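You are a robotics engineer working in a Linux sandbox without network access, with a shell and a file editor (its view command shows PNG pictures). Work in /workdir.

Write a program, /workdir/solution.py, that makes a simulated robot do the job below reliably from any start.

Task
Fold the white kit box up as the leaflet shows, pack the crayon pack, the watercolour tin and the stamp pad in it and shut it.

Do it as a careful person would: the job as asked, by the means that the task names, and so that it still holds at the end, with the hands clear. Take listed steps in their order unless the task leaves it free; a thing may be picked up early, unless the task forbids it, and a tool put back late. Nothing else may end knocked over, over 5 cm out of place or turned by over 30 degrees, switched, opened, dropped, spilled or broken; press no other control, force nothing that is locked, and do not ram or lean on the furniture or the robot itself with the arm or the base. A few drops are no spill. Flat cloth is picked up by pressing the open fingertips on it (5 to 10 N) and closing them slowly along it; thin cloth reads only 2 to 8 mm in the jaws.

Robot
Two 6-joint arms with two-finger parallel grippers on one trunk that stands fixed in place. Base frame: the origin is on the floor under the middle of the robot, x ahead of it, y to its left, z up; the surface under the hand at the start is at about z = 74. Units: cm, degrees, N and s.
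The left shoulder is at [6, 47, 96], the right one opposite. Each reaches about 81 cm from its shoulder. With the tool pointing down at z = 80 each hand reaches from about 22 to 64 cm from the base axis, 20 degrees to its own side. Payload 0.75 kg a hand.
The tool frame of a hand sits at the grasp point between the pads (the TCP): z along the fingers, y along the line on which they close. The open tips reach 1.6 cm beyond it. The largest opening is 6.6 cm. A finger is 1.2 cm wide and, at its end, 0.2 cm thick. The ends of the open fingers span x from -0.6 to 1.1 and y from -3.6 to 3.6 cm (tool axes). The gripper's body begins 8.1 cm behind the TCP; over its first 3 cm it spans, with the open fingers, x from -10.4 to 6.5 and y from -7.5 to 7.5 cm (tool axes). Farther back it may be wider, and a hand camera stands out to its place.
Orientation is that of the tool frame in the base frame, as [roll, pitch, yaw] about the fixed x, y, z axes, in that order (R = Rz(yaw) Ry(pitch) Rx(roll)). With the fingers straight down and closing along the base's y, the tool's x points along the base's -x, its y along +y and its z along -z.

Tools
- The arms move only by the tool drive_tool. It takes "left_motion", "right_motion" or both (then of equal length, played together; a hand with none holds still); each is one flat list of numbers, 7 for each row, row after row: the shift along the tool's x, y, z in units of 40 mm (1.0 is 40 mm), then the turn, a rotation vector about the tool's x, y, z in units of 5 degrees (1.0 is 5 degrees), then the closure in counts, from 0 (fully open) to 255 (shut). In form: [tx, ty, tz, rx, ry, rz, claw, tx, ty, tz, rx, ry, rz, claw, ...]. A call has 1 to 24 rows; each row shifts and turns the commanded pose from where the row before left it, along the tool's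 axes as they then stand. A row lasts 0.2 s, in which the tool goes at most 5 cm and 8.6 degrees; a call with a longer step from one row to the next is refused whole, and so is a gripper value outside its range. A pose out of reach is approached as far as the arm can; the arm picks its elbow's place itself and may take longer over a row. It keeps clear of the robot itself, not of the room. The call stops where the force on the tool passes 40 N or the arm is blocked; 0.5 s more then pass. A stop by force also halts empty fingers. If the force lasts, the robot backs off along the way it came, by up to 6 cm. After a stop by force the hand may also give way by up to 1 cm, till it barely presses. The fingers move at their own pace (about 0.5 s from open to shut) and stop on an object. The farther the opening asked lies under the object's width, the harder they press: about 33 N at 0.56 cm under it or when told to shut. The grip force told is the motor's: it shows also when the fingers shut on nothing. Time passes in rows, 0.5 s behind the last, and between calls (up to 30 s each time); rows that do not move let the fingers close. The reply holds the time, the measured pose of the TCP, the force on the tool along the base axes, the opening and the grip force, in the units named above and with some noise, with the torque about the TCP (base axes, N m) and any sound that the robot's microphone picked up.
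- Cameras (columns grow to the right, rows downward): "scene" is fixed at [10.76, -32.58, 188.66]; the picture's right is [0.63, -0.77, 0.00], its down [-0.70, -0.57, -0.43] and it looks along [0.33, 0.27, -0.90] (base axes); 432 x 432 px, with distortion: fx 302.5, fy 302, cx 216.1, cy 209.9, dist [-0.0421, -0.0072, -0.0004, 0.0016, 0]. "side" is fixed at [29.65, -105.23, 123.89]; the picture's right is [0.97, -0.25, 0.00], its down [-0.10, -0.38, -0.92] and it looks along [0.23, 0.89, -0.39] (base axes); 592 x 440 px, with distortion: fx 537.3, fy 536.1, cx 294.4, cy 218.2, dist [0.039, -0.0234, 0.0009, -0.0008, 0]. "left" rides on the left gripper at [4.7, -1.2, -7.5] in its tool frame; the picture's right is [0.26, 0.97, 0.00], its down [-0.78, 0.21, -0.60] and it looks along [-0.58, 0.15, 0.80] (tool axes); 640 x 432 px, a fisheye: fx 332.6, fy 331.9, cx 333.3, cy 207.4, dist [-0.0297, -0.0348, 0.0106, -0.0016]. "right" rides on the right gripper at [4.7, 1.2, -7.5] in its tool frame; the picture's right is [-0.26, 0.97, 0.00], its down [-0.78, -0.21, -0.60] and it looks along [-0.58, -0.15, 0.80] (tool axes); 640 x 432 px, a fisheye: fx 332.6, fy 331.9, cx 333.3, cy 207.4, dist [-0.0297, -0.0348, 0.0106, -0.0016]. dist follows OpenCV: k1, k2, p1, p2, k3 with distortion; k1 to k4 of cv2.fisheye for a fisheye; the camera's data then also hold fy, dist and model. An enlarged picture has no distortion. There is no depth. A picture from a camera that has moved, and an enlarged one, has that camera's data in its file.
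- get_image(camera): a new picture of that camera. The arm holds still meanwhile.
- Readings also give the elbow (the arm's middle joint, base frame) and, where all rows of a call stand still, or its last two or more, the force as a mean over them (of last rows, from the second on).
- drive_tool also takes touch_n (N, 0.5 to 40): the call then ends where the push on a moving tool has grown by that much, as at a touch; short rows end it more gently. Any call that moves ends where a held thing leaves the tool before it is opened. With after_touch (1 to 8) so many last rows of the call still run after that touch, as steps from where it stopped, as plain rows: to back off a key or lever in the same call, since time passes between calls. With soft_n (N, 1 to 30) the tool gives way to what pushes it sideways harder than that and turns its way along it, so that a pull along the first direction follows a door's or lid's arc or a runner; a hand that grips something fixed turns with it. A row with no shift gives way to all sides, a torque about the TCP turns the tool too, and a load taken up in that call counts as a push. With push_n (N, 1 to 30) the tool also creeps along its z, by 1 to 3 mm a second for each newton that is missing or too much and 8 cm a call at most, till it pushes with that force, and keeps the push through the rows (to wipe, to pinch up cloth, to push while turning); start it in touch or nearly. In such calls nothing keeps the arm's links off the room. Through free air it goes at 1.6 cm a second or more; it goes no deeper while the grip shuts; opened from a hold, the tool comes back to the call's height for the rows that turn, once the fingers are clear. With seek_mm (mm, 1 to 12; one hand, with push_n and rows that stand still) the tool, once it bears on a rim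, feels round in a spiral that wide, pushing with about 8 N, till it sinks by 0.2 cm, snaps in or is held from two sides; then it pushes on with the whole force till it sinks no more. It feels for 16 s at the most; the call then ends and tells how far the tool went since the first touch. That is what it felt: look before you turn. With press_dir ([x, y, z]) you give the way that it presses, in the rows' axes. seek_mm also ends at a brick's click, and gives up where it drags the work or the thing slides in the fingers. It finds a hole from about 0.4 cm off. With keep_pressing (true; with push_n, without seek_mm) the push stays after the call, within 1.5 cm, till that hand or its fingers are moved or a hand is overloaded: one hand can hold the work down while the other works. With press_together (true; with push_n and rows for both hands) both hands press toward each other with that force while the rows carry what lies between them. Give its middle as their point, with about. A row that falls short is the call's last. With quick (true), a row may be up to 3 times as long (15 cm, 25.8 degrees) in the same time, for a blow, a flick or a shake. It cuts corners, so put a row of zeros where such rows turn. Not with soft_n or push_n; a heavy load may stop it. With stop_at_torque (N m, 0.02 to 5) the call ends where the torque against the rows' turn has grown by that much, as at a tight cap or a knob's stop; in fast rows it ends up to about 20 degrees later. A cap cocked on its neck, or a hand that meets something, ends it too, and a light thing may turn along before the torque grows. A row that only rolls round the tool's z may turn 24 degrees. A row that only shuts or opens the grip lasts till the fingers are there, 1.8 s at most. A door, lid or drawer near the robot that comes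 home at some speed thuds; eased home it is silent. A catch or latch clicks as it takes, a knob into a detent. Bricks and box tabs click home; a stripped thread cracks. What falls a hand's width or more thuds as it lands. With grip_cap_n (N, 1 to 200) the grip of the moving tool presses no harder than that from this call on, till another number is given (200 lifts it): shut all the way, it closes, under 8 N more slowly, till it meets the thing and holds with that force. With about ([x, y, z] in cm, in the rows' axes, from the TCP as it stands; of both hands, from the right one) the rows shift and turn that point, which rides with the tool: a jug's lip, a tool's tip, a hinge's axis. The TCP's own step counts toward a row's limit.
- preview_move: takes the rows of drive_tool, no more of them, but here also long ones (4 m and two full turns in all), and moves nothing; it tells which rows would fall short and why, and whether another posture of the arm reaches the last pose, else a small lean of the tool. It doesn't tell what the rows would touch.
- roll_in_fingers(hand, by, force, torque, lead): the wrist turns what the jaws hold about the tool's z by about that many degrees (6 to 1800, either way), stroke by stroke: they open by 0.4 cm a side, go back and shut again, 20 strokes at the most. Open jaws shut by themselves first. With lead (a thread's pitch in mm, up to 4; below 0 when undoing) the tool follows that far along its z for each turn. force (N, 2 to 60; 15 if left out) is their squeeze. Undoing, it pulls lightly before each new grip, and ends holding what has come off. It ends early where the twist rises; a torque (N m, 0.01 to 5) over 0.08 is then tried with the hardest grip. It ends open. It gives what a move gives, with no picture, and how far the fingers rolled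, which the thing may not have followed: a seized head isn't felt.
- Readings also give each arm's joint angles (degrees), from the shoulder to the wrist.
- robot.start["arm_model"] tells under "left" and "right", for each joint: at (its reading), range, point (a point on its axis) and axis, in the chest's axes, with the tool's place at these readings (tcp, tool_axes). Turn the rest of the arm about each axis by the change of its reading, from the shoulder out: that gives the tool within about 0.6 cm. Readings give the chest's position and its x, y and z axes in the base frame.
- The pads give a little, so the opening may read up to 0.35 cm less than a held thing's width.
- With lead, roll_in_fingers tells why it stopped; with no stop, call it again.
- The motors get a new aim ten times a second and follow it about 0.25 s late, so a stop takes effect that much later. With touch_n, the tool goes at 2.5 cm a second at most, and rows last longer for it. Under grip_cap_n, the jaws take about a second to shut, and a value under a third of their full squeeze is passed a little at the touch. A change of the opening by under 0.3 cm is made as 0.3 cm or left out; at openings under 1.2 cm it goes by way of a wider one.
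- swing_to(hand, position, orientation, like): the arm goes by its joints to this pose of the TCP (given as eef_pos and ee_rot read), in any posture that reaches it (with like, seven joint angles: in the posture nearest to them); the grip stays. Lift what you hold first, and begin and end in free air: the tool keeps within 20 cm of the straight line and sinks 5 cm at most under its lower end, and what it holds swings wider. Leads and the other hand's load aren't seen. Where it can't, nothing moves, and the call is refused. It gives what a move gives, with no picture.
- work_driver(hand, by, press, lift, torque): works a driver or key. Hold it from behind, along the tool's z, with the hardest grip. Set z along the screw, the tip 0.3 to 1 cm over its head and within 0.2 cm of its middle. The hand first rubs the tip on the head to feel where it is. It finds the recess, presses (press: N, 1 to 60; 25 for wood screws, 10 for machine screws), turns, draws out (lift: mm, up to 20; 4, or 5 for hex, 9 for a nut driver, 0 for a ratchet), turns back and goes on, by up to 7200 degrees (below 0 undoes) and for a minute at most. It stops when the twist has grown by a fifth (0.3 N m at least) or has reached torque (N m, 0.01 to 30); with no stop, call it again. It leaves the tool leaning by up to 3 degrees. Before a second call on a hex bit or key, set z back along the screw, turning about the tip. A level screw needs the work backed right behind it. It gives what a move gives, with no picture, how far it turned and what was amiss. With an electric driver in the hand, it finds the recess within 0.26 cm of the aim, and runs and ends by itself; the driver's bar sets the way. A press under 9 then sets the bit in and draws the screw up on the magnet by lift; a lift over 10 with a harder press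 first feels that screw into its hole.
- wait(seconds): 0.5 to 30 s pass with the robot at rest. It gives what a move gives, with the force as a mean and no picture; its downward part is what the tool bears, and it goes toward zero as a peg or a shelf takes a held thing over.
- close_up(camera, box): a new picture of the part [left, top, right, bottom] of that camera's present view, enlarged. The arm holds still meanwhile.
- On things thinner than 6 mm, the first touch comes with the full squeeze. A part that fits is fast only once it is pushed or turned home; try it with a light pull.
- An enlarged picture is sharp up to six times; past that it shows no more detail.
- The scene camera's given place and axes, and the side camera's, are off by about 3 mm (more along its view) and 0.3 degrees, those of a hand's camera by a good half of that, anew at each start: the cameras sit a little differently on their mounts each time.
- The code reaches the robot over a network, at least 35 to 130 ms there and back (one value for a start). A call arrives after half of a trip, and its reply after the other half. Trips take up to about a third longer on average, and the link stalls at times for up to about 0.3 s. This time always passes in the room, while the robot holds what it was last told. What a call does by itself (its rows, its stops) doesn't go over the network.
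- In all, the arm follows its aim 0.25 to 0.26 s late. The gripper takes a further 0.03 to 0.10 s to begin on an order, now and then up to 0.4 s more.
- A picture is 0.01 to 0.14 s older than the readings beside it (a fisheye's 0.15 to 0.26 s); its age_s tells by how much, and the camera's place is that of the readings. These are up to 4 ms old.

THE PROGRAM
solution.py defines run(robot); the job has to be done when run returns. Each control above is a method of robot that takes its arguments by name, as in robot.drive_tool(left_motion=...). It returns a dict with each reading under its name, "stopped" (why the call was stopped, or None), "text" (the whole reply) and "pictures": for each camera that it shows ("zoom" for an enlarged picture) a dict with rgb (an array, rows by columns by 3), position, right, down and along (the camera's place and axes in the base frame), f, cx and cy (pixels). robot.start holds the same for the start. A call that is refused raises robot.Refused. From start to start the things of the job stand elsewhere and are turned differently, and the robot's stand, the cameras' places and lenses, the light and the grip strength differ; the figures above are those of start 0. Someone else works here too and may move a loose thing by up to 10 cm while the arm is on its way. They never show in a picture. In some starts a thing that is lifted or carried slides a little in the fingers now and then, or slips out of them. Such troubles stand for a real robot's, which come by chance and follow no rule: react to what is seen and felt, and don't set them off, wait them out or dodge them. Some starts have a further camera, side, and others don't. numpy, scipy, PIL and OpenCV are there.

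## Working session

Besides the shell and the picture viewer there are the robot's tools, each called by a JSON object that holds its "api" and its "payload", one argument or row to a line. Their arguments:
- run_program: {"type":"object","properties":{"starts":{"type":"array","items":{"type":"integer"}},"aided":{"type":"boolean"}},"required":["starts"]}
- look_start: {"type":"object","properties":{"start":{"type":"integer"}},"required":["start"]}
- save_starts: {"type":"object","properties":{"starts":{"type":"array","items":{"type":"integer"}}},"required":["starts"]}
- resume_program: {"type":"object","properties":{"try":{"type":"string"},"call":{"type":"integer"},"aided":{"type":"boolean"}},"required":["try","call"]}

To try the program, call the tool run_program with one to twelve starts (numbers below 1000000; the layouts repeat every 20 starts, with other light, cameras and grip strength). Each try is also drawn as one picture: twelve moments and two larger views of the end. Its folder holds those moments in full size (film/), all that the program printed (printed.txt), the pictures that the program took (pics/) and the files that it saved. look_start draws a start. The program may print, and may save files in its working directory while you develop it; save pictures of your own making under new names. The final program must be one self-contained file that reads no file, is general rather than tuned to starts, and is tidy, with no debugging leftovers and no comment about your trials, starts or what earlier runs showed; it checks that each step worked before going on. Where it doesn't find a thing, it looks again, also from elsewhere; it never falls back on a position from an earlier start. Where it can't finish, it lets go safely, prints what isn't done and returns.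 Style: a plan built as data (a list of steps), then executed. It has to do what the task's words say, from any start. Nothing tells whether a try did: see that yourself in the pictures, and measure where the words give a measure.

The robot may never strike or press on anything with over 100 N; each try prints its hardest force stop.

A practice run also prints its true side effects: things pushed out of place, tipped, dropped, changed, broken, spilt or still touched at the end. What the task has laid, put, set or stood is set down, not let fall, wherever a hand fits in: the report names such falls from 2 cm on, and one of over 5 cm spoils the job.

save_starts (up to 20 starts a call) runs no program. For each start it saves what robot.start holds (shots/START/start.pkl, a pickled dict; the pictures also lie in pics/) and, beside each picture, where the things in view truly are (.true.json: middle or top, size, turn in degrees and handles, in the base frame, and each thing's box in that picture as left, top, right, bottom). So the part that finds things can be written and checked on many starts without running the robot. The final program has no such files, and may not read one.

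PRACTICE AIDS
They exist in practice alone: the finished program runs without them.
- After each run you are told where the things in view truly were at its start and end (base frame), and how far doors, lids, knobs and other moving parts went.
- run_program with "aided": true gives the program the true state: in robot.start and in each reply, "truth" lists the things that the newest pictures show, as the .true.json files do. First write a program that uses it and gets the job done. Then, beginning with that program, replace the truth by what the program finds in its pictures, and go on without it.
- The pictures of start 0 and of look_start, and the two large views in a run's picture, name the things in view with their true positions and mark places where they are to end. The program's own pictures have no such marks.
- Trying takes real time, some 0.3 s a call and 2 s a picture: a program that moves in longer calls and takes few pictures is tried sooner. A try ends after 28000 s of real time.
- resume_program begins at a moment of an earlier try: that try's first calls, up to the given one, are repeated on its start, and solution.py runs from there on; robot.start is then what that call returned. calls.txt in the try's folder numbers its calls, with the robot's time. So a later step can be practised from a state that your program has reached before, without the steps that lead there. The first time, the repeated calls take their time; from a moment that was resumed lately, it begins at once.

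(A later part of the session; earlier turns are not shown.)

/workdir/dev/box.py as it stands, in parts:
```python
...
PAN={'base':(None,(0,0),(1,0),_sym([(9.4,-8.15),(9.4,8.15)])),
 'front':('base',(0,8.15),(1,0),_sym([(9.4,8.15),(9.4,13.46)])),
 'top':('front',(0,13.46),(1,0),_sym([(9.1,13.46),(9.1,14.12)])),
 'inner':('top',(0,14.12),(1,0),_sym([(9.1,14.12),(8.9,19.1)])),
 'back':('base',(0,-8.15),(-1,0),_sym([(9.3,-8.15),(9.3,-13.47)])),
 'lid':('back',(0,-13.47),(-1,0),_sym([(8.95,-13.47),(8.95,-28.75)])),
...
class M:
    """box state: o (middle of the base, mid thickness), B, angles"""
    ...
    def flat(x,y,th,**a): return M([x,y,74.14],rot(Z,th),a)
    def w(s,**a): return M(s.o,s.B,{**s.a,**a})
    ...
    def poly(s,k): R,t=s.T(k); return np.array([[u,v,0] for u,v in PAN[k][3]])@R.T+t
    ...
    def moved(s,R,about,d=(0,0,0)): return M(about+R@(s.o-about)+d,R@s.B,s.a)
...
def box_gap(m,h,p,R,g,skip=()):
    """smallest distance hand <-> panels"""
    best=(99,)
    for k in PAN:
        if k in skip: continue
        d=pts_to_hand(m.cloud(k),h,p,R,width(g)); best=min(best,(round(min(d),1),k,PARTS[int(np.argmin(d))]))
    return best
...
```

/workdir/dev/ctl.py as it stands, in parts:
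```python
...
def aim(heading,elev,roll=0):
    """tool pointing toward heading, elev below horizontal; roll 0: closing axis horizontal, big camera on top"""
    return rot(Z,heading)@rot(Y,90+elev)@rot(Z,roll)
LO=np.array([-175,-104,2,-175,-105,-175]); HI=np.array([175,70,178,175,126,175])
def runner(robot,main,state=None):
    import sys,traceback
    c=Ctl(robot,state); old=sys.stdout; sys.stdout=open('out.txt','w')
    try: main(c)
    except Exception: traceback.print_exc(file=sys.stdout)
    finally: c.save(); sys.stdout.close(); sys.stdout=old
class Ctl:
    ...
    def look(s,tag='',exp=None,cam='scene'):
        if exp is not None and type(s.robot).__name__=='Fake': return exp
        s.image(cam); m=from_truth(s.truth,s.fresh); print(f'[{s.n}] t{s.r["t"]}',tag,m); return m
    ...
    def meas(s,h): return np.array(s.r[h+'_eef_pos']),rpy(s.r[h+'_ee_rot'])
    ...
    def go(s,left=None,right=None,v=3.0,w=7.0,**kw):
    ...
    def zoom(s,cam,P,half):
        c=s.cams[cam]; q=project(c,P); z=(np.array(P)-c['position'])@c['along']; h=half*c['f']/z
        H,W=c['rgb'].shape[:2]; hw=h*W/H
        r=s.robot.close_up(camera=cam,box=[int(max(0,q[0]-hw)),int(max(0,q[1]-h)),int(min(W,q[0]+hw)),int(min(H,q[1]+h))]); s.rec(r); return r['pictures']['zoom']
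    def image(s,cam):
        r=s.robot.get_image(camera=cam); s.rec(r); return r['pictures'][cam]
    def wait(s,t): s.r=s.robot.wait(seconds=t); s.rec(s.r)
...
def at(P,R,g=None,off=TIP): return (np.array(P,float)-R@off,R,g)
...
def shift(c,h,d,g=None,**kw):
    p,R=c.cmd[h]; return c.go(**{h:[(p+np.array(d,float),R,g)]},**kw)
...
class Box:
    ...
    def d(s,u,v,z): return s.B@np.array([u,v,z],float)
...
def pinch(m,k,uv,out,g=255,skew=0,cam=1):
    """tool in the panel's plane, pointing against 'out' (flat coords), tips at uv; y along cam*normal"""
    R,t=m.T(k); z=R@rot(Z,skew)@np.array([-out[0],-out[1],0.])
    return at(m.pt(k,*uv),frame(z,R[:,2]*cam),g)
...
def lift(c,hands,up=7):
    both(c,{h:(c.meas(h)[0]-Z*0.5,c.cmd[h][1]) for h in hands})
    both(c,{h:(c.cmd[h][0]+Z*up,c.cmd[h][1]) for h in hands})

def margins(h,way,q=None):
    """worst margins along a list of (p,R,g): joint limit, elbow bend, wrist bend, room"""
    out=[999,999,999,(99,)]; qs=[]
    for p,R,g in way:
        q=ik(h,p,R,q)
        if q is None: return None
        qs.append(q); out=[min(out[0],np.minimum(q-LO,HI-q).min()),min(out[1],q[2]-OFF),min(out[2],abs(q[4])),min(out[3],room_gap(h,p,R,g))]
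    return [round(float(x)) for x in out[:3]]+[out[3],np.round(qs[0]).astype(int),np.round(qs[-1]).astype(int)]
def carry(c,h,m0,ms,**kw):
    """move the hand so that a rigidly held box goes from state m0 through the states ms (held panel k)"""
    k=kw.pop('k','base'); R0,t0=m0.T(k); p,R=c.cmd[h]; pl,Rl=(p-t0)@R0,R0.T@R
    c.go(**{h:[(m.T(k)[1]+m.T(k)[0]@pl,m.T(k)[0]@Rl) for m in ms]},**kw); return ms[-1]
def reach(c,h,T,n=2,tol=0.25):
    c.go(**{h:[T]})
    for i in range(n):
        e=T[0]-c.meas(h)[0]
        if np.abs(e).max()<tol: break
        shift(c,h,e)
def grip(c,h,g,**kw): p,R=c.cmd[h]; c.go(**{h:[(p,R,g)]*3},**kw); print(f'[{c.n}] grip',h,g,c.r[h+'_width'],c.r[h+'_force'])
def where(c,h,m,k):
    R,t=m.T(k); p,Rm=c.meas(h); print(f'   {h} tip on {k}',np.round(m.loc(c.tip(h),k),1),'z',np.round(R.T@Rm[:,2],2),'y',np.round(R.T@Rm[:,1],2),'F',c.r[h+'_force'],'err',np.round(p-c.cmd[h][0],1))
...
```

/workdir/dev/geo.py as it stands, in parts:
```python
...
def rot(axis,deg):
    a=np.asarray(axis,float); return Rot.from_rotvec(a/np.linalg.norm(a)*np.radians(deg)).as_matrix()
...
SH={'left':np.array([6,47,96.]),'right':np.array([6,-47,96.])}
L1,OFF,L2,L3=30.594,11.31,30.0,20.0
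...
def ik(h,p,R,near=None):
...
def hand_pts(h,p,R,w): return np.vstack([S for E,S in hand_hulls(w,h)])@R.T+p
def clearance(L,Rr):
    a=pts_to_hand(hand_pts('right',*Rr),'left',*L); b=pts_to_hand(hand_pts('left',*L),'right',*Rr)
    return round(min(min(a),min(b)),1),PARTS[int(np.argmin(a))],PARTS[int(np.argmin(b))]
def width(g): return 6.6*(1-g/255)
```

```bash
cd /workdir
cat > tmp/t1.py <<'E'
import sys; sys.path.insert(0,'/workdir/dev')
from ctl import *
def tilt(G,s,psi): return G.moved(rot(G.d(0,1,0),-s*psi),G(-14.7*s,0))
print('FAR')
for th,cx,cy in((-10,38,-12),(-20,40,-12),(-20,43,-12),(-10,40,-16),(0,38,-16)):
  G=M.flat(cx,cy,th,N=80,top=30,inner=30); H=tilt(G,1,35)
  for cam in(1,-1):
    print(th,cx,cy,'L',cam,margins('left',[pinch(tilt(G,1,a),'inner',(6,15.5),(0,1),255,0,cam) for a in(0,10,20,35)]))
  for skew in(-15,-28):
    for cam in(1,-1):
        way=[pinch(H,'F',(17.5,-1+7*np.tan(np.radians(skew))),(1,0),0,skew,cam),pinch(H,'F',(11,-1),(1,0),255,skew,cam)]
        for f in np.linspace(0,1,6)[1:]:
            m=G.moved(rot(G.d(0,1,0),-35*(1-f)),G(-9.4,0)).w(F=85*f); way.append(pinch(m,'F',(11,-1),(1,0),255,skew,cam))
        for a in(95,110,120,130,140): way.append(pinch(G.w(F=a),'F',(11,-1),(1,0),255,skew,cam))
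        r=margins('right',way)
        if r: print('    ',skew,cam,r,box_gap(G.w(F=140),'right',*way[-1],skip=['F']),box_gap(H,'right',*way[1][:2],0,skip=['F']))
print('NEAR')
for th,cx,cy in((10,40,-12),(0,42,-12),(15,38,-10)):
  G=M.flat(cx,cy,th,top=30,inner=30); H=tilt(G,-1,35)
  for cam in(1,-1):
    print(th,cx,cy,'L',cam,margins('left',[pinch(tilt(G,-1,a),'inner',(-6,15.5),(0,1),255,0,cam) for a in(0,10,20,35)]))
E
python3 tmp/t1.py | sed 's/np.float64//g; s/array//g'
```

```text
FAR
-10 38 -12 L 1 [-1, 51, 9, ((1.6), 'table'), ([  40,   55,   63,   34,   52, -169]), ([  50,   25,  102,   25,    9, -173])]
-10 38 -12 L -1 [14, 49, 10, ((1.6), 'table'), ([39, 56, 60, 33, 53, 11]), ([ 50,  25, 101,  24,  10,   8])]
     -28 1 [11, 25, 7, ((0.0), 'table'), ([ 16,  59,  36,  53, 114, -40]), ([ 47,  39, 119,  32, -36, -82])] (0.3, 'base', 'body') (1.0, 'Fb', 'cam')
     -28 -1 [13, 29, 7, ((-0.6), 'table'), ([ 15,  57,  40,  53, 113, 138]), ([ 46,  39, 120,  30, -37,  99])] (-0.4, 'back', 'body') (2.0, 'Fb', 'body')
-20 40 -12 L 1 None
-20 40 -12 L -1 None
     -28 1 [20, 42, 4, ((0.0), 'table'), ([ 12,  50,  53,  54, 103, -43]), ([ 48,  40, 116,  49, -37, -90])] (0.3, 'base', 'body') (1.0, 'Fb', 'cam')
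     -28 -1 [21, 45, 3, ((-0.6), 'table'), ([ 12,  49,  56,  53, 103, 136]), ([ 48,  40, 116,  47, -37,  91])] (-0.4, 'back', 'body') (2.0, 'Fb', 'body')
-20 43 -12 L 1 None
-20 43 -12 L -1 None
     -28 1 [10, 22, 8, ((-2.1), 'leaflet'), ([ 12,  60,  33,  56, 110, -35]), ([ 45,  42, 111,  48, -34, -93])] (0.3, 'base', 'body') (1.0, 'Fb', 'cam')
     -28 -1 [12, 26, 7, ((-0.6), 'leaflet'), ([ 11,  58,  38,  55, 109, 143]), ([ 44,  42, 111,  46, -34,  89])] (-0.4, 'back', 'body') (2.0, 'Fb', 'body')
-10 40 -16 L 1 [4, 28, 14, ((1.6), 'table'), ([  41,   66,   40,   29,   61, -160]), ([  51,   32,   90,   12,   14, -159])]
-10 40 -16 L -1 [2, 24, 15, ((1.6), 'table'), ([41, 68, 35, 29, 63, 21]), ([51, 32, 89, 12, 15, 21])]
     -28 1 [6, 14, 9, ((-1.5), 'leaflet'), ([ 11,  64,  25,  54, 120, -38]), ([ 40,  38, 122,  21, -37, -77])] (0.3, 'base', 'body') (1.0, 'Fb', 'cam')
     -28 -1 [7, 20, 10, ((-0.6), 'table'), ([ 11,  62,  31,  53, 119, 139]), ([ 39,  39, 122,  20, -37, 104])] (-0.4, 'back', 'body') (2.0, 'Fb', 'body')
0 38 -16 L 1 [18, 57, 14, ((1.6), 'table'), ([  45,   52,   69,   32,   42, -156]), ([ 59,  28,  98, -43,  14, -92])]
0 38 -16 L -1 [17, 56, 15, ((1.6), 'table'), ([44, 53, 67, 32, 43, 24]), ([ 59,  28,  97, -40,  15,  84])]
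NEAR
10 40 -12 L 1 [24, 66, 18, ((1.1), 'platform'), ([  56,   35,  103,   42,   18, -151]), ([  40,   38,   78,   49,   68, -141])]
10 40 -12 L -1 [31, 65, 18, ((1.6), 'table'), ([ 56,  36, 103,  42,  18,  28]), ([40, 39, 77, 49, 69, 39])]
0 42 -12 L 1 [8, 42, 29, ((1.6), 'table'), ([  48,   39,   96,   44,   29, -167]), ([  37,   51,   53,   44,   86, -141])]
0 42 -12 L -1 [18, 40, 29, ((1.6), 'table'), ([48, 39, 95, 43, 29, 13]), ([36, 52, 51, 44, 86, 39])]
15 38 -10 L 1 [27, 81, 11, ((1.1), 'platform'), ([  60,   32,  111,   43,   11, -145]), ([  41,   30,   93,   53,   60, -143])]
15 38 -10 L -1 [38, 81, 11, ((1.6), 'table'), ([ 60,  32, 111,  43,  11,  34]), ([41, 31, 92, 53, 60, 36])]
```

```bash
cd /workdir && cat > dev/opt.py <<'E'
import sys; sys.path.insert(0,'/workdir/dev')
from ctl import *
_V={}
def verts(h,g):
    k=(h,g>128)
    if k not in _V: _V[k]=hand_pts(h,np.zeros(3),np.eye(3),0 if g>128 else 6.6)[::3]
    return _V[k]
def bx(P,lo,hi): return np.maximum(np.array(lo)-P,P-np.array(hi)).max(1).min()
def room(P): return {'platform':bx(P,[-40,-70,81.5],[18,70,83.3])/2,'tub':bx(P,[64,-18,70],[90,20,85])/2.5,'leaflet':bx(P,[63,-60,70],[90,-17,98])/2.5,'goods':bx(P,[26,21,70],[66,42,76.5])/2}
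def arm(S,tag,h,way,q=None,table=True):
    for p,R,g in way:
        q=ik(h,p,R,q)
        if q is None: put(S,tag+' reach',-(np.linalg.norm(p-R[:,2]*L3-SH[h])-60)/5); continue
        put(S,tag+' limit',np.minimum(q-LO,HI-q).min()/18); put(S,tag+' elbow',(q[2]-OFF)/45); put(S,tag+' wrist',abs(q[4])/20)
        P=verts(h,g)@R.T+p
        for k,v in room(P).items(): put(S,tag+' '+k,v)
        if table: put(S,tag+' table',0.5+bx(P,[24.3,-64,60],[110,55,74])/1.5)
    return q
def blank(S,m):
    P=np.vstack([m.poly(k) for k in PAN])
    for k,v in room(P).items(): put(S,'blank '+k,v)
    put(S,'com',(m(0,-7)[0]-27)/5)
def put(S,k,v): S[k]=min(S.get(k,9),v)
def search(f,lo,hi,n=900,seed=0,x0=None):
    rng=np.random.default_rng(seed); lo=np.array(lo,float); hi=np.array(hi,float)
    def sc(x): v=np.array(list(f(x).values())); return -np.log(np.exp(-6*v).sum())/6
    pop=[lo+(hi-lo)*rng.random(len(lo)) for _ in range(n//4)]+([np.array(x0,float)] if x0 is not None else []); s=[sc(x) for x in pop]
    x=pop[int(np.argmax(s))]; b=max(s); sg=0.15
    for i in range(n):
        y=np.clip(x+(hi-lo)*sg*rng.standard_normal(len(lo))*(rng.random(len(lo))<0.5),lo,hi); t=sc(y)
        if t>b: x,b=y,t
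        sg=0.15*(1-i/n)+0.01
    S=f(x); print(np.round(x,1),round(b,2),[(k,round(float(v),2)) for k,v in sorted(S.items(),key=lambda t:t[1])[:5]],flush=True); return x
def tilt(G,s,psi,u=14.0): return G.moved(rot(G.d(0,1,0),-s*psi),G(-u*s,0))
E
cat > tmp/t1.py <<'E'
import sys; sys.path.insert(0,'/workdir/dev')
from opt import *
def wall(x,k,s,cam,camL):
    th,cx,cy,psi,skew,th2,cx2,cy2,th3,cx3,cy3,skl=x; S={}
    G=M.flat(cx,cy,th,N=80 if s>0 else 0,top=30,inner=30); H=tilt(G,s,psi); blank(S,G); blank(S,H)
    arm(S,'L','left',[pinch(tilt(G,s,a),'inner',(6*s,15.5),(0,1),255,skl,camL) for a in np.linspace(0,psi,4)])
    P=lambda m,u=11,g=255:pinch(m,k,(u*s,-1+s*s*(u-11)*s*np.tan(np.radians(skew))),(s,0),g,skew,cam)
    way=[P(H,17.5,0),P(H)]
    for f in np.linspace(0,1,5)[1:]:
        g=M.flat(cx+(cx2-cx)*f,cy+(cy2-cy)*f,th+(th2-th)*f); way.append(P(tilt(g,s,psi*(1-f),9.4).w(**{k:90*f})))
    blank(S,g.w(**G.a))
    for f in np.linspace(0,1,5)[1:]:
        g=M.flat(cx2+(cx3-cx2)*f,cy2+(cy3-cy2)*f,th2+(th3-th2)*f); way.append(P(g.w(**{k:90+50*f})))
    blank(S,g.w(**G.a)); arm(S,'R','right',way); put(S,'skew',2-abs(skew)/25); put(S,'psi',2-psi/50)
    return S
s=int(sys.argv[1])
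for cam in(1,-1):
    print(s,cam); search(lambda x:wall(x,'F' if s>0 else 'N',s,cam,-1),[-30,32,-20,30,-30,-30,32,-20,-30,32,-20,-25],[30,46,0,65,30,30,46,0,30,46,0,25],700)
E
export OMP_NUM_THREADS=1; (python3 tmp/t1.py 1 > tmp/o1 & python3 tmp/t1.py -1 > tmp/o2; wait); cat tmp/o1 tmp/o2
```

```text
1 1
[  5.7  39.2 -19.8  62.9 -15.8  -9.6  35.8  -2.2 -24.6  39.7  -3.1  17.1] 0.61 [('psi', 0.74), ('R limit', 0.92), ('R table', 0.93), ('com', 1.06), ('L limit', 1.08)]
1 -1
[ -3.7  39.7 -17.2  60.5 -14.9  -3.3  34.   -0.6 -20.   35.9  -5.9  25. ] 0.59 [('L wrist', 0.77), ('psi', 0.79), ('R table', 0.95), ('com', 1.04), ('R limit', 1.04)]
-1 1
[ 23.3  36.4  -9.1  51.4   4.2  20.   37.5  -1.6 -30.   38.6 -19.3 -24.4] 0.88 [('psi', 0.97), ('R table', 1.15), ('R limit', 1.32), ('blank leaflet', 1.4), ('L limit', 1.48)]
-1 -1
[ 15.   37.2  -7.1  38.    6.   -5.2  43.7  -8.2 -28.1  38.3 -20.  -18.3] 1.06 [('psi', 1.24), ('R table', 1.3), ('R limit', 1.39), ('R platform', 1.51), ('L table', 1.52)]
```

```bash
cd /workdir && sed -i '/^s=int/,$d' tmp/t1.py && sed -i "s/put(S,'psi',2-psi\/50)/put(S,'psi',3-psi\/35)/" tmp/t1.py && cat >> tmp/t1.py <<'E'
s=int(sys.argv[1])
for cam in(1,-1):
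    print(s,cam); search(lambda x:wall([*x[:8],*x[5:8],x[8]],'F' if s>0 else 'N',s,cam,-1),[-20,32,-20,30,-30,-25,32,-20,-25],[30,46,0,70,30,30,46,0,25],700)
E
export OMP_NUM_THREADS=1; (python3 tmp/t1.py 1 > tmp/o1 & python3 tmp/t1.py -1 > tmp/o2; wait); cat tmp/o1 tmp/o2
```

```text
1 1
[ 10.7  40.7 -13.4  69.9 -18.5  30.   34.5 -19.9  -8.1] 0.67 [('R table', 0.85), ('R wrist', 1.0), ('psi', 1.0), ('blank platform', 1.12), ('L limit', 1.13)]
1 -1
[ 11.7  40.5 -13.2  70.  -17.3  30.   34.5 -20.   -9.7] 0.67 [('R table', 0.85), ('R wrist', 0.97), ('psi', 1.0), ('blank platform', 1.12), ('R elbow', 1.15)]
-1 1
[ 21.8  36.   -6.3  53.3   2.1  29.4  33.1 -20.  -24.6] 0.91 [('R platform', 1.07), ('R table', 1.19), ('R limit', 1.23), ('blank platform', 1.36), ('R wrist', 1.46)]
-1 -1
[  4.1  42.8  -0.6  34.4   8.2 -25.   39.9 -20.   -3. ] 1.08 [('R table', 1.31), ('R limit', 1.31), ('L wrist', 1.47), ('L goods', 1.47), ('R wrist', 1.51)]
```

```bash
cd /workdir && cat > tmp/t2.py <<'E'
import sys; sys.path.insert(0,'/workdir/dev')
from opt import *
def ear(m,k,g,cam,skew=0,d=0):
    s=1 if k[0]=='F' else -1; t=1 if k[1]=='f' else -1
    return pinch(m,k,((12.3+d)*s,12.1*t),(s,0),g,skew*s*t,cam)
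def pair(x,kl,kr,cl,cr):
    th,cx,cy,th2,cx2,cy2,sl,sr=x; S={}; L=[];R=[]
    for f in np.linspace(0,1,7):
        m=M.flat(cx+(cx2-cx)*f,cy+(cy2-cy)*f,th+(th2-th)*f,N=82,F=82,top=30,inner=30,**{kl:146*f,kr:146*f}); blank(S,m)
        if f==0: L.append(ear(m,kl,0,cl,sl,5)); R.append(ear(m,kr,0,cr,sr,5))
        L.append(ear(m,kl,255,cl,sl)); R.append(ear(m,kr,255,cr,sr))
    arm(S,'L','left',L); arm(S,'R','right',R)
    for i in(0,3,5,6,7): put(S,'hands',clearance((*L[i][:2],width(L[i][2])),(*R[i][:2],width(R[i][2])))[0]/2.5)
    put(S,'move',2.5-np.hypot(cx2-cx,cy2-cy)/8-abs(th2-th)/25)
    return S
kl,kr=sys.argv[1:3]
for cl in(1,-1):
  for cr in(1,-1):
    print(kl,kr,cl,cr,end=' '); search(lambda x:pair(x,kl,kr,cl,cr),[-25,33,-10,-25,33,-10,-15,-15],[30,44,2,30,44,2,15,15],200,x0=[0,37,-1,0,37,-1,0,0])
E
export OMP_NUM_THREADS=1; time (python3 tmp/t2.py Ff Nb > tmp/o1 & python3 tmp/t2.py Nf Fb > tmp/o2; wait); cat tmp/o1 tmp/o2
```

```text
Ff Nb 1 1 [  9.5  38.7  -6.2  22.4  35.4   0.9  15.  -14.5] -0.2 [('hands', -0.2), ('L limit', 0.75), ('L elbow', 0.89), ('move', 1.0), ('blank goods', 1.14)]
Ff Nb 1 -1 [  8.7  38.8  -8.2  19.7  38.8   1.    8.5 -14.6] 0.44 [('L limit', 0.55), ('L elbow', 0.72), ('hands', 0.84), ('R limit', 0.85), ('move', 0.92)]
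Ff Nb -1 1 [ 23.6  34.9  -4.7  24.2  35.2   2.   -1.8 -10.6] 1.01 [('blank goods', 1.14), ('blank platform', 1.36), ('L elbow', 1.37), ('L limit', 1.41), ('hands', 1.44)]
Ff Nb -1 -1 [12.9 35.7 -2.9 -1.1 33.   1.9 -2.  -2. ] 0.72 [('R limit', 0.94), ('R platform', 0.97), ('L limit', 0.98), ('L elbow', 1.06), ('com', 1.17)]
Nf Fb 1 1 [ 1.4 37.  -9.4  7.2 33.2 -6.4  3.6 -6.7] 0.83 [('L platform', 0.95), ('L limit', 1.15), ('R limit', 1.19), ('L elbow', 1.19), ('R elbow', 1.24)]
Nf Fb 1 -1 [ 14.3  37.3  -9.  -20.9  40.2  -6.9 -11.6   8.4] 0.31 [('L platform', 0.52), ('R limit', 0.52), ('hands', 0.64), ('move', 0.65), ('L limit', 0.67)]
Nf Fb -1 1 [-25.   37.8  -8.3 -24.8  37.9  -7.3 -10.8 -10.4] 1.34 [('com', 1.58), ('L elbow', 1.62), ('R elbow', 1.62), ('L limit', 1.65), ('R limit', 1.66)]
Nf Fb -1 -1 [  2.4  40.7 -10.   11.2  35.1  -2.8 -11.7 -14.2] 0.31 [('R limit', 0.39), ('L limit', 0.62), ('R elbow', 0.72), ('hands', 0.84), ('R leaflet', 0.84)]
real	0m15.815s
user	0m30.561s
sys	0m0.172s
```

```bash
cd /workdir && cat > dev/steps.py <<'E'
from ctl import *
def tilt(G,s,psi,u=14.0): return G.moved(rot(G.d(0,1,0),-s*psi),G(-u*s,0))
def place(m,x,y,th,dz=0,**a): g=M.flat(x,y,th,**{**m.a,**a}); g.o[2]+=dz; return g
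def between(a,b,f):
    R=Rot.from_rotvec(Rot.from_matrix(b.B@a.B.T).as_rotvec()*f).as_matrix()
    return M(a.o+(b.o-a.o)*f,R@a.B,{k:a.a.get(k,0)+(b.a.get(k,0)-a.a.get(k,0))*f for k in {*a.a,*b.a}})
def span(a,b,n): return [between(a,b,(i+1)/n) for i in range(n)]
PARK={'left':at([32,24,96],aim(-70,65,-90),0),'right':at([30,-30,96],aim(30,60,-90),0)}
def let_go(c,h,g=110,d=6,park=True):
    grip(c,h,g); p,R=c.cmd[h]; way=[(p-R[:,2]*d,R)]
    if park: way+=[(p-R[:,2]*d+Z*4,R),PARK[h]]
    c.go(**{h:way})
def take(c,h,m,k,uv,out,skew=0,cam=-1,g=60,d=6.0):
    p,R,_=pinch(m,k,uv,out,g,skew,cam)
    reach(c,h,(p-R[:,2]*d,R,g),n=1); c.image(h)
    e=c.cmd[h][0]-(p-R[:,2]*d); c.go(**{h:[(p+e,R,g)]},v=2)
    e=p-c.meas(h)[0]
    if np.abs(e).max()>0.3: shift(c,h,e)
    grip(c,h,255)
def prebend(c,m):
    G=place(m,41,-6,10,0.3,front=0,top=55,inner=55,back=0,lid=0,flap=0)
    m=carry(c,'left',m,span(m,G.w(top=35,inner=35),2)+[G],k='inner',v=2,w=6)
    c.wait(3); m=c.look('prebent',m); where(c,'left',m,'inner'); c.zoom('side',m(0,12,3),12)
    m=carry(c,'left',m,[place(m,41,-6,10,top=35,inner=35)],k='inner',v=2,w=6)
    let_go(c,'left',park=False); return c.look('rest',m.w(top=30,inner=30))
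def wall(c,m,k,G,psi,skew,fold,end):
    s=1 if k=='F' else -1
    take(c,'left',m,'inner',(6*s,15.7),(0,1)); m=c.look('handle',m); where(c,'left',m,'inner')
    G=place(m,*G)
    m=carry(c,'left',m,[tilt(between(m,G,f),s,psi*f) for f in(0.25,0.5,0.75,1)],k='inner',v=2.5,w=6)
    m=c.look('tilted',m); where(c,'left',m,'inner'); c.zoom('scene',m(0,0),26)
    take(c,'right',m,k,(11*s,-1),(s,0),skew,g=0,d=6.5); m=c.look('both',m); where(c,'right',m,k)
    let_go(c,'left'); m=c.look('right only',m)
    E=place(m,*fold,0.3)
    m=carry(c,'right',m,[tilt(between(G,E,f),s,psi*(1-f),9.4+4*(s>0)).w(**{k:90*f**0.8}) for f in(0.25,0.5,0.75,1)],k=k,v=2.5,w=6)
    m=c.look('90',m); where(c,'right',m,k)
    m=carry(c,'right',m,span(m,E.w(**{k:140}),4),k=k,v=2.5,w=6)
    c.wait(3); m=c.look('140',m); where(c,'right',m,k); c.zoom('side',m(0,0,3),15)
    m=carry(c,'right',m,span(m,E.w(**{k:90}),3)+span(E.w(**{k:90}),place(m,*end,0.2,**{k:84}),2),k=k,v=2.5,w=6)
    let_go(c,'right'); m=c.look('rest',m); c.zoom('scene',m(0,0),26); return m
def near(c,m): return wall(c,m,'N',(41,-6,10),38,5,(39,-17,0),(40.5,-13,10))
def far(c,m): return wall(c,m,'F',(40.5,-13,10),68,-17,(34.5,-20,30),(36,-4,20))
E
cat > solution.py <<'E'
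import sys; sys.path.insert(0,'/workdir/dev')
from steps import *
def run(robot): runner(robot,main,('/workdir/runs/033_start4',27))
def main(c):
    lift(c,['right']); c.go(right=[PARK['right']])
    m=c.look('',M([36.1,-4.2,75.7],rot(Z,25)@rot(X,6),dict(front=7,top=10,inner=11)))
    m=prebend(c,m); m=near(c,m); m=far(c,m)
E
python3 dev/dry.py runs/033_start4 27
```

```text
  File "/workdir/solution.py", line 7, in main
    if q1 is None or (q1<LO).any() or (q1>HI).any() or np.abs(q1-q).max()>45: raise RuntimeError(f'path {h} {np.round(p1,1)} {np.round(q)} -> {q1}')
RuntimeError: path right [ 33.3 -24.7 100.3] [  25.  -15.  125.   33.   51. -169.] -> [  23.96578447  -12.77977082  121.86207111   34.42525799   54.85948857 -176.47057157]
```

```bash
cd /workdir && ls && wc -l dev/*.py && cat solution.py
```

```text
dev
m.sh
o.sh
pics
runs
shots
solution.py
start0
tmp
v.sh
   79 dev/box.py
  213 dev/ctl.py
   33 dev/dry.py
   23 dev/fitk.py
   75 dev/geo.py
   21 dev/lib0.py
   15 dev/mont.py
   34 dev/opt.py
   14 dev/rect.py
   42 dev/steps.py
  549 total
import sys; sys.path.insert(0,'/workdir/dev')
from steps import *
def run(robot): runner(robot,main,('/workdir/runs/033_start4',27))
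def main(c):
    lift(c,['right']); c.go(right=[PARK['right']])
    m=c.look('',M([36.1,-4.2,75.7],rot(Z,25)@rot(X,6),dict(front=7,top=10,inner=11)))
    m=prebend(c,m); m=near(c,m); m=far(c,m)
```

```bash
cd /workdir && cat dev/geo.py dev/box.py
```

```text
import numpy as np, cv2, json
from scipy.spatial.transform import Rotation as Rot
from scipy.spatial import ConvexHull
def rot(axis,deg):
    a=np.asarray(axis,float); return Rot.from_rotvec(a/np.linalg.norm(a)*np.radians(deg)).as_matrix()
X,Y,Z=np.eye(3)
def rpy(r): return Rot.from_euler('xyz',r,degrees=True).as_matrix()
SH={'left':np.array([6,47,96.]),'right':np.array([6,-47,96.])}
L1,OFF,L2,L3=30.594,11.31,30.0,20.0
def fk(h,q):
    s=1 if h=='right' else -1
    q1,q2,q4,q5,q6,q7=q
    R=rot(Z,s*q1); e=SH[h]+R@rot(Y,q2+OFF)@Z*L1
    R=R@rot(Y,q2+q4); w=e+R@Z*L2
    R=R@rot(Z,s*q5)@rot(Y,q6)@rot(Z,s*q7)
    return w+R@Z*L3,R,e,w
def ik(h,p,R,near=None):
    s=1 if h=='right' else -1
    w=p-R[:,2]*L3-SH[h]; hd=np.degrees(np.arctan2(w[1],w[0])); r=np.hypot(w[0],w[1]); d=np.linalg.norm(w)
    c=(d*d-L1*L1-L2*L2)/(2*L1*L2)
    if c>1: return None
    b=np.arccos(c); a=np.arctan2(r,w[2])-np.arctan2(L2*np.sin(b),L1+L2*np.cos(b))
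    q2=np.degrees(a)-OFF; q4=np.degrees(b)+OFF
    M=(rot(Z,hd)@rot(Y,q2+q4)).T@R
    q6=np.degrees(np.arccos(np.clip(M[2,2],-1,1))); q5=np.degrees(np.arctan2(M[1,2],M[0,2])); q7=np.degrees(np.arctan2(M[2,1],-M[2,0]))
    wrap=lambda a:(a+180)%360-180
    sols=[np.array([s*hd,q2,q4,s*q5,q6,s*q7]),np.array([s*hd,q2,q4,wrap(s*q5+180),-q6,wrap(s*q7+180)])]
    if near is None: return sols[0]
    return min(sols,key=lambda q:np.abs(q-near).sum())
def box_pts(x,y,z): return np.array([[a,b,c] for a in x for b in y for c in z],float)
FING=np.array([[-0.2,0,1.6],[0.85,0,1.6],[-0.2,0.2,1.6],[0.85,0.2,1.6],
  [-2.6,0,-3.2],[-2.6,1.9,-3.2],[1.9,0,-3.2],[1.9,1.9,-3.2],
  [3.1,0.4,-5.0],[3.1,2.7,-5.0],[-3.7,0,-6.5],[-3.7,2.7,-6.5],[3.1,0.4,-6.5],[3.1,2.7,-6.5],
  [-3.7,0,-8.2],[-3.7,2.7,-8.2],[1.5,0,-8.2],[1.5,2.7,-8.2]])
def hand_parts(w,h='right'):
    a=FING+[0,w/2,0]; b=a*[1,-1,1]
    s=1 if h=='right' else -1
    return [a,b,box_pts([-3.2,1.6],[-7.5,7.5],[-7.2,-10.6]),box_pts([-2.4,2.4],[-2.2,2.2],[-10.6,-22]),
       box_pts([-11.2,-6.3],[-2.2,2.2],[-9.8,-14]),box_pts([3.9,6.4],[s*1.2-1.1,s*1.2+1.1],[-7.2,-9.6])]
def project(c,P):
    d=np.array(P,float)-np.array(c['position'])
    x=d@np.array(c['right']);y=d@np.array(c['down']);z=d@np.array(c['along'])
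    k=c.get('dist'); f=c['f']; fy=c.get('fy',f)
    if k is None: a,b=x/z,y/z
    elif c['model']=='fisheye':
        r=np.hypot(x,y)+1e-9; t=np.arctan2(r,z); td=t*(1+k[0]*t**2+k[1]*t**4+k[2]*t**6+k[3]*t**8); a,b=x/r*td,y/r*td
    else:
        x,y=x/z,y/z; r2=x*x+y*y; g=1+k[0]*r2+k[1]*r2**2+k[4]*r2**3
        a=x*g+2*k[2]*x*y+k[3]*(r2+2*x*x); b=y*g+k[2]*(r2+2*y*y)+2*k[3]*x*y
    return np.stack([a*f+c['cx'],b*fy+c['cy']],-1)
def load(p):
    from PIL import Image
    p=p[:-4] if p.endswith('.png') else p
    c=json.load(open(p+'.json')); c['rgb']=np.array(Image.open(p+'.png').convert('RGB'))
    for k in ['position','right','down','along']: c[k]=np.array(c[k])
    return c
_H={}
def hull(pts):
    H=ConvexHull(pts); E=set()
    for s in H.simplices:
        for i in range(3): E.add(tuple(sorted((s[i],s[(i+1)%3]))))
    S=[pts[a]+(pts[b]-pts[a])*t for a,b in E for t in np.linspace(0,1,max(2,int(np.linalg.norm(pts[a]-pts[b])/0.7)+1))]
    return np.unique(np.round(H.equations,5),axis=0),np.unique(np.round(S,2),axis=0)
def hand_hulls(w,h):
    k=(round(w,1),h)
    if k not in _H: _H[k]=[hull(p) for p in hand_parts(k[0],h)]
    return _H[k]
PARTS=['f+','f-','body','wrist','d405','cam']
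def pts_to_hand(P,h,p,R,w):
    L=(P-p)@R; return [float((L@E[:,:3].T+E[:,3]).max(1).min()) for E,S in hand_hulls(w,h)]
def hand_pts(h,p,R,w): return np.vstack([S for E,S in hand_hulls(w,h)])@R.T+p
def clearance(L,Rr):
    a=pts_to_hand(hand_pts('right',*Rr),'left',*L); b=pts_to_hand(hand_pts('left',*L),'right',*Rr)
    return round(min(min(a),min(b)),1),PARTS[int(np.argmin(a))],PARTS[int(np.argmin(b))]
def width(g): return 6.6*(1-g/255)
import numpy as np
from geo import *
def _sym(half): return [(u,v) for u,v in half]+[(-u,v) for u,v in half[::-1]]
EAR=[(9.65,7.82),(14.6,7.82),(14.6,11.7),(13.5,13.7),(9.65,13.7)]
WING=[(8.95,-14.1),(11.6,-15.6),(13.55,-19.0),(13.55,-26.5),(8.95,-28.1)]
PAN={'base':(None,(0,0),(1,0),_sym([(9.4,-8.15),(9.4,8.15)])),
 'front':('base',(0,8.15),(1,0),_sym([(9.4,8.15),(9.4,13.46)])),
 'top':('front',(0,13.46),(1,0),_sym([(9.1,13.46),(9.1,14.12)])),
 'inner':('top',(0,14.12),(1,0),_sym([(9.1,14.12),(8.9,19.1)])),
 'back':('base',(0,-8.15),(-1,0),_sym([(9.3,-8.15),(9.3,-13.47)])),
 'lid':('back',(0,-13.47),(-1,0),_sym([(8.95,-13.47),(8.95,-28.75)])),
 'flap':('lid',(0,-28.75),(-1,0),_sym([(8.6,-28.75),(7.3,-33.4)]))}
for n,s in(('N',-1),('F',1)):
    PAN[n]=('base',(9.4*s,0),(0,-s),[(9.4*s,-7.85),(14.72*s,-7.85),(14.72*s,7.85),(9.4*s,7.85)])
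    PAN[n+'f']=(n,(0,7.82),(1,0),[(u*s,v) for u,v in EAR])
    PAN[n+'b']=(n,(0,-7.82),(-1,0),[(u*s,-v) for u,v in EAR])
    PAN[n+'w']=('lid',(8.95*s,0),(0,-s),[(u*s,v) for u,v in WING])
TRUTH={'right side':('N',(-12.06,0),(-9.4,0)),'left side':('F',(12.06,0),(9.4,0)),'right front ear':('Nf',(-12.05,10.76),(-12.12,7.82)),'right back ear':('Nb',(-12.05,-10.76),(-12.12,-7.82)),
 'left front ear':('Ff',(12.05,10.76),(12.12,7.82)),'left back ear':('Fb',(12.05,-10.76),(12.12,-7.82)),'front wall':('front',(0,10.82),(0,8.15)),'wall top':('top',(0,13.8),(0,13.46)),
 'inner wall':('inner',(0,16.74),(0,14.12)),'back wall':('back',(0,-10.82),(0,-8.15)),'lid':('lid',(0,-21.14),(0,-13.47)),'right lid wing':('Nw',(-11,-21.47),(-8.95,-21.15)),'left lid wing':('Fw',(11,-21.47),(8.95,-21.15))}
class M:
    """box state: o (middle of the base, mid thickness), B, angles"""
    def __init__(s,o,B,a=None): s.o=np.array(o,float); s.B=B; s.a=dict(a or {})
    @staticmethod
    def flat(x,y,th,**a): return M([x,y,74.14],rot(Z,th),a)
    def w(s,**a): return M(s.o,s.B,{**s.a,**a})
    @property
    def th(s): return np.degrees(np.arctan2(s.B[1,0],s.B[0,0]))
    def T(s,k):
        par,pv,ax,_=PAN[k]
        if par is None: return s.B,s.o
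        R,t=s.T(par); H=rot([*ax,0],s.a.get(k,0)); pv=np.array([*pv,0.])
        return R@H,t+R@(pv-H@pv)
    def pt(s,k,u,v,z=0): R,t=s.T(k); return t+R@np.array([u,v,z],float)
    def __call__(s,u,v,z=0): return s.o+s.B@np.array([u,v,z],float)
    def d(s,u,v,z): return s.B@np.array([u,v,z],float)
    def loc(s,P,k='base'): R,t=s.T(k); return (np.array(P)-t)@R
    def poly(s,k): R,t=s.T(k); return np.array([[u,v,0] for u,v in PAN[k][3]])@R.T+t
    def cloud(s,k): R,t=s.T(k); return CLOUD[k]@R.T+t
    def moved(s,R,about,d=(0,0,0)): return M(about+R@(s.o-about)+d,R@s.B,s.a)
    def __str__(s):
        return f"o {np.round(s.o,1)} th {s.th:.1f} up {np.round(np.degrees(np.arcsin(s.B[2,:2])))} "+' '.join(f'{k}={v:.0f}' for k,v in s.a.items() if abs(v)>0.9)
def _cloud(p,step=0.8):
    p=np.array(p,np.float32); out=[]
    for a,b in zip(p,np.roll(p,-1,0)): out+=list(a+(b-a)*np.linspace(0,1,int(np.linalg.norm(b-a)/step)+2)[:-1,None])
    for u in np.arange(p[:,0].min()+.7,p[:,0].max(),1.4):
        for v in np.arange(p[:,1].min()+.7,p[:,1].max(),1.4):
            if cv2.pointPolygonTest(p,(float(u),float(v)),False)>0: out.append((u,v))
    return np.array([[u,v,0] for u,v in out],float)
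CLOUD={k:_cloud(v[3]) for k,v in PAN.items()}
def from_truth(truth,fresh):
    a={}
    for n,t in truth.items():
        if 'now' in t: a[TRUTH[n][0] if n in TRUTH else 'flap']=t['now']
    m=M([0,0,0],np.eye(3),a); A=[];Bp=[]
    def chain(k): return k=='base' or (any(TRUTH.get(n,[0])[0]==k for n in fresh) and chain(PAN[k][0]))
    for n in fresh:
        t=truth[n]
        if n=='white kit box' and 'centre' in t and t.get('size',[0,0,0])[2]<0.5: A.append(np.zeros(3)); Bp.append(t['centre'])
        if n in TRUTH:
            k,ce,pv=TRUTH[n]
            if chain(PAN[k][0]) and 'pivot' in t: A.append(m.pt(k,*pv)); Bp.append(t['pivot'])
            if chain(k) and 'centre' in t: A.append(m.pt(k,*ce)); Bp.append(t['centre'])
    A=np.array(A);Bp=np.array(Bp,float)
    R=Rot.align_vectors(Bp-Bp.mean(0),A-A.mean(0))[0].as_matrix(); o=Bp.mean(0)-R@A.mean(0)
    res=np.abs(A@R.T+o-Bp).max()
    if res>0.25: print('  truth residual',res)
    return M(o,R,a)
def box_gap(m,h,p,R,g,skip=()):
    """smallest distance hand <-> panels"""
    best=(99,)
    for k in PAN:
        if k in skip: continue
        d=pts_to_hand(m.cloud(k),h,p,R,width(g)); best=min(best,(round(min(d),1),k,PARTS[int(np.argmin(d))]))
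    return best
def room_gap(h,p,R,g,edge=24.3):
    P=hand_pts(h,p,R,width(g))
    def bx(lo,hi): return np.maximum(np.array(lo)-P,P-np.array(hi)).max(1).min()
    return min((round(bx([edge,-64,70],[110,55,74]),1),'table'),(round(bx([-40,-70,81.5],[18,70,83.3]),1),'platform'),(round(bx([64,-18,74],[90,20,85]),1),'tub'),(round(bx([63,-60,74],[90,-17,98]),1),'leaflet'))
```

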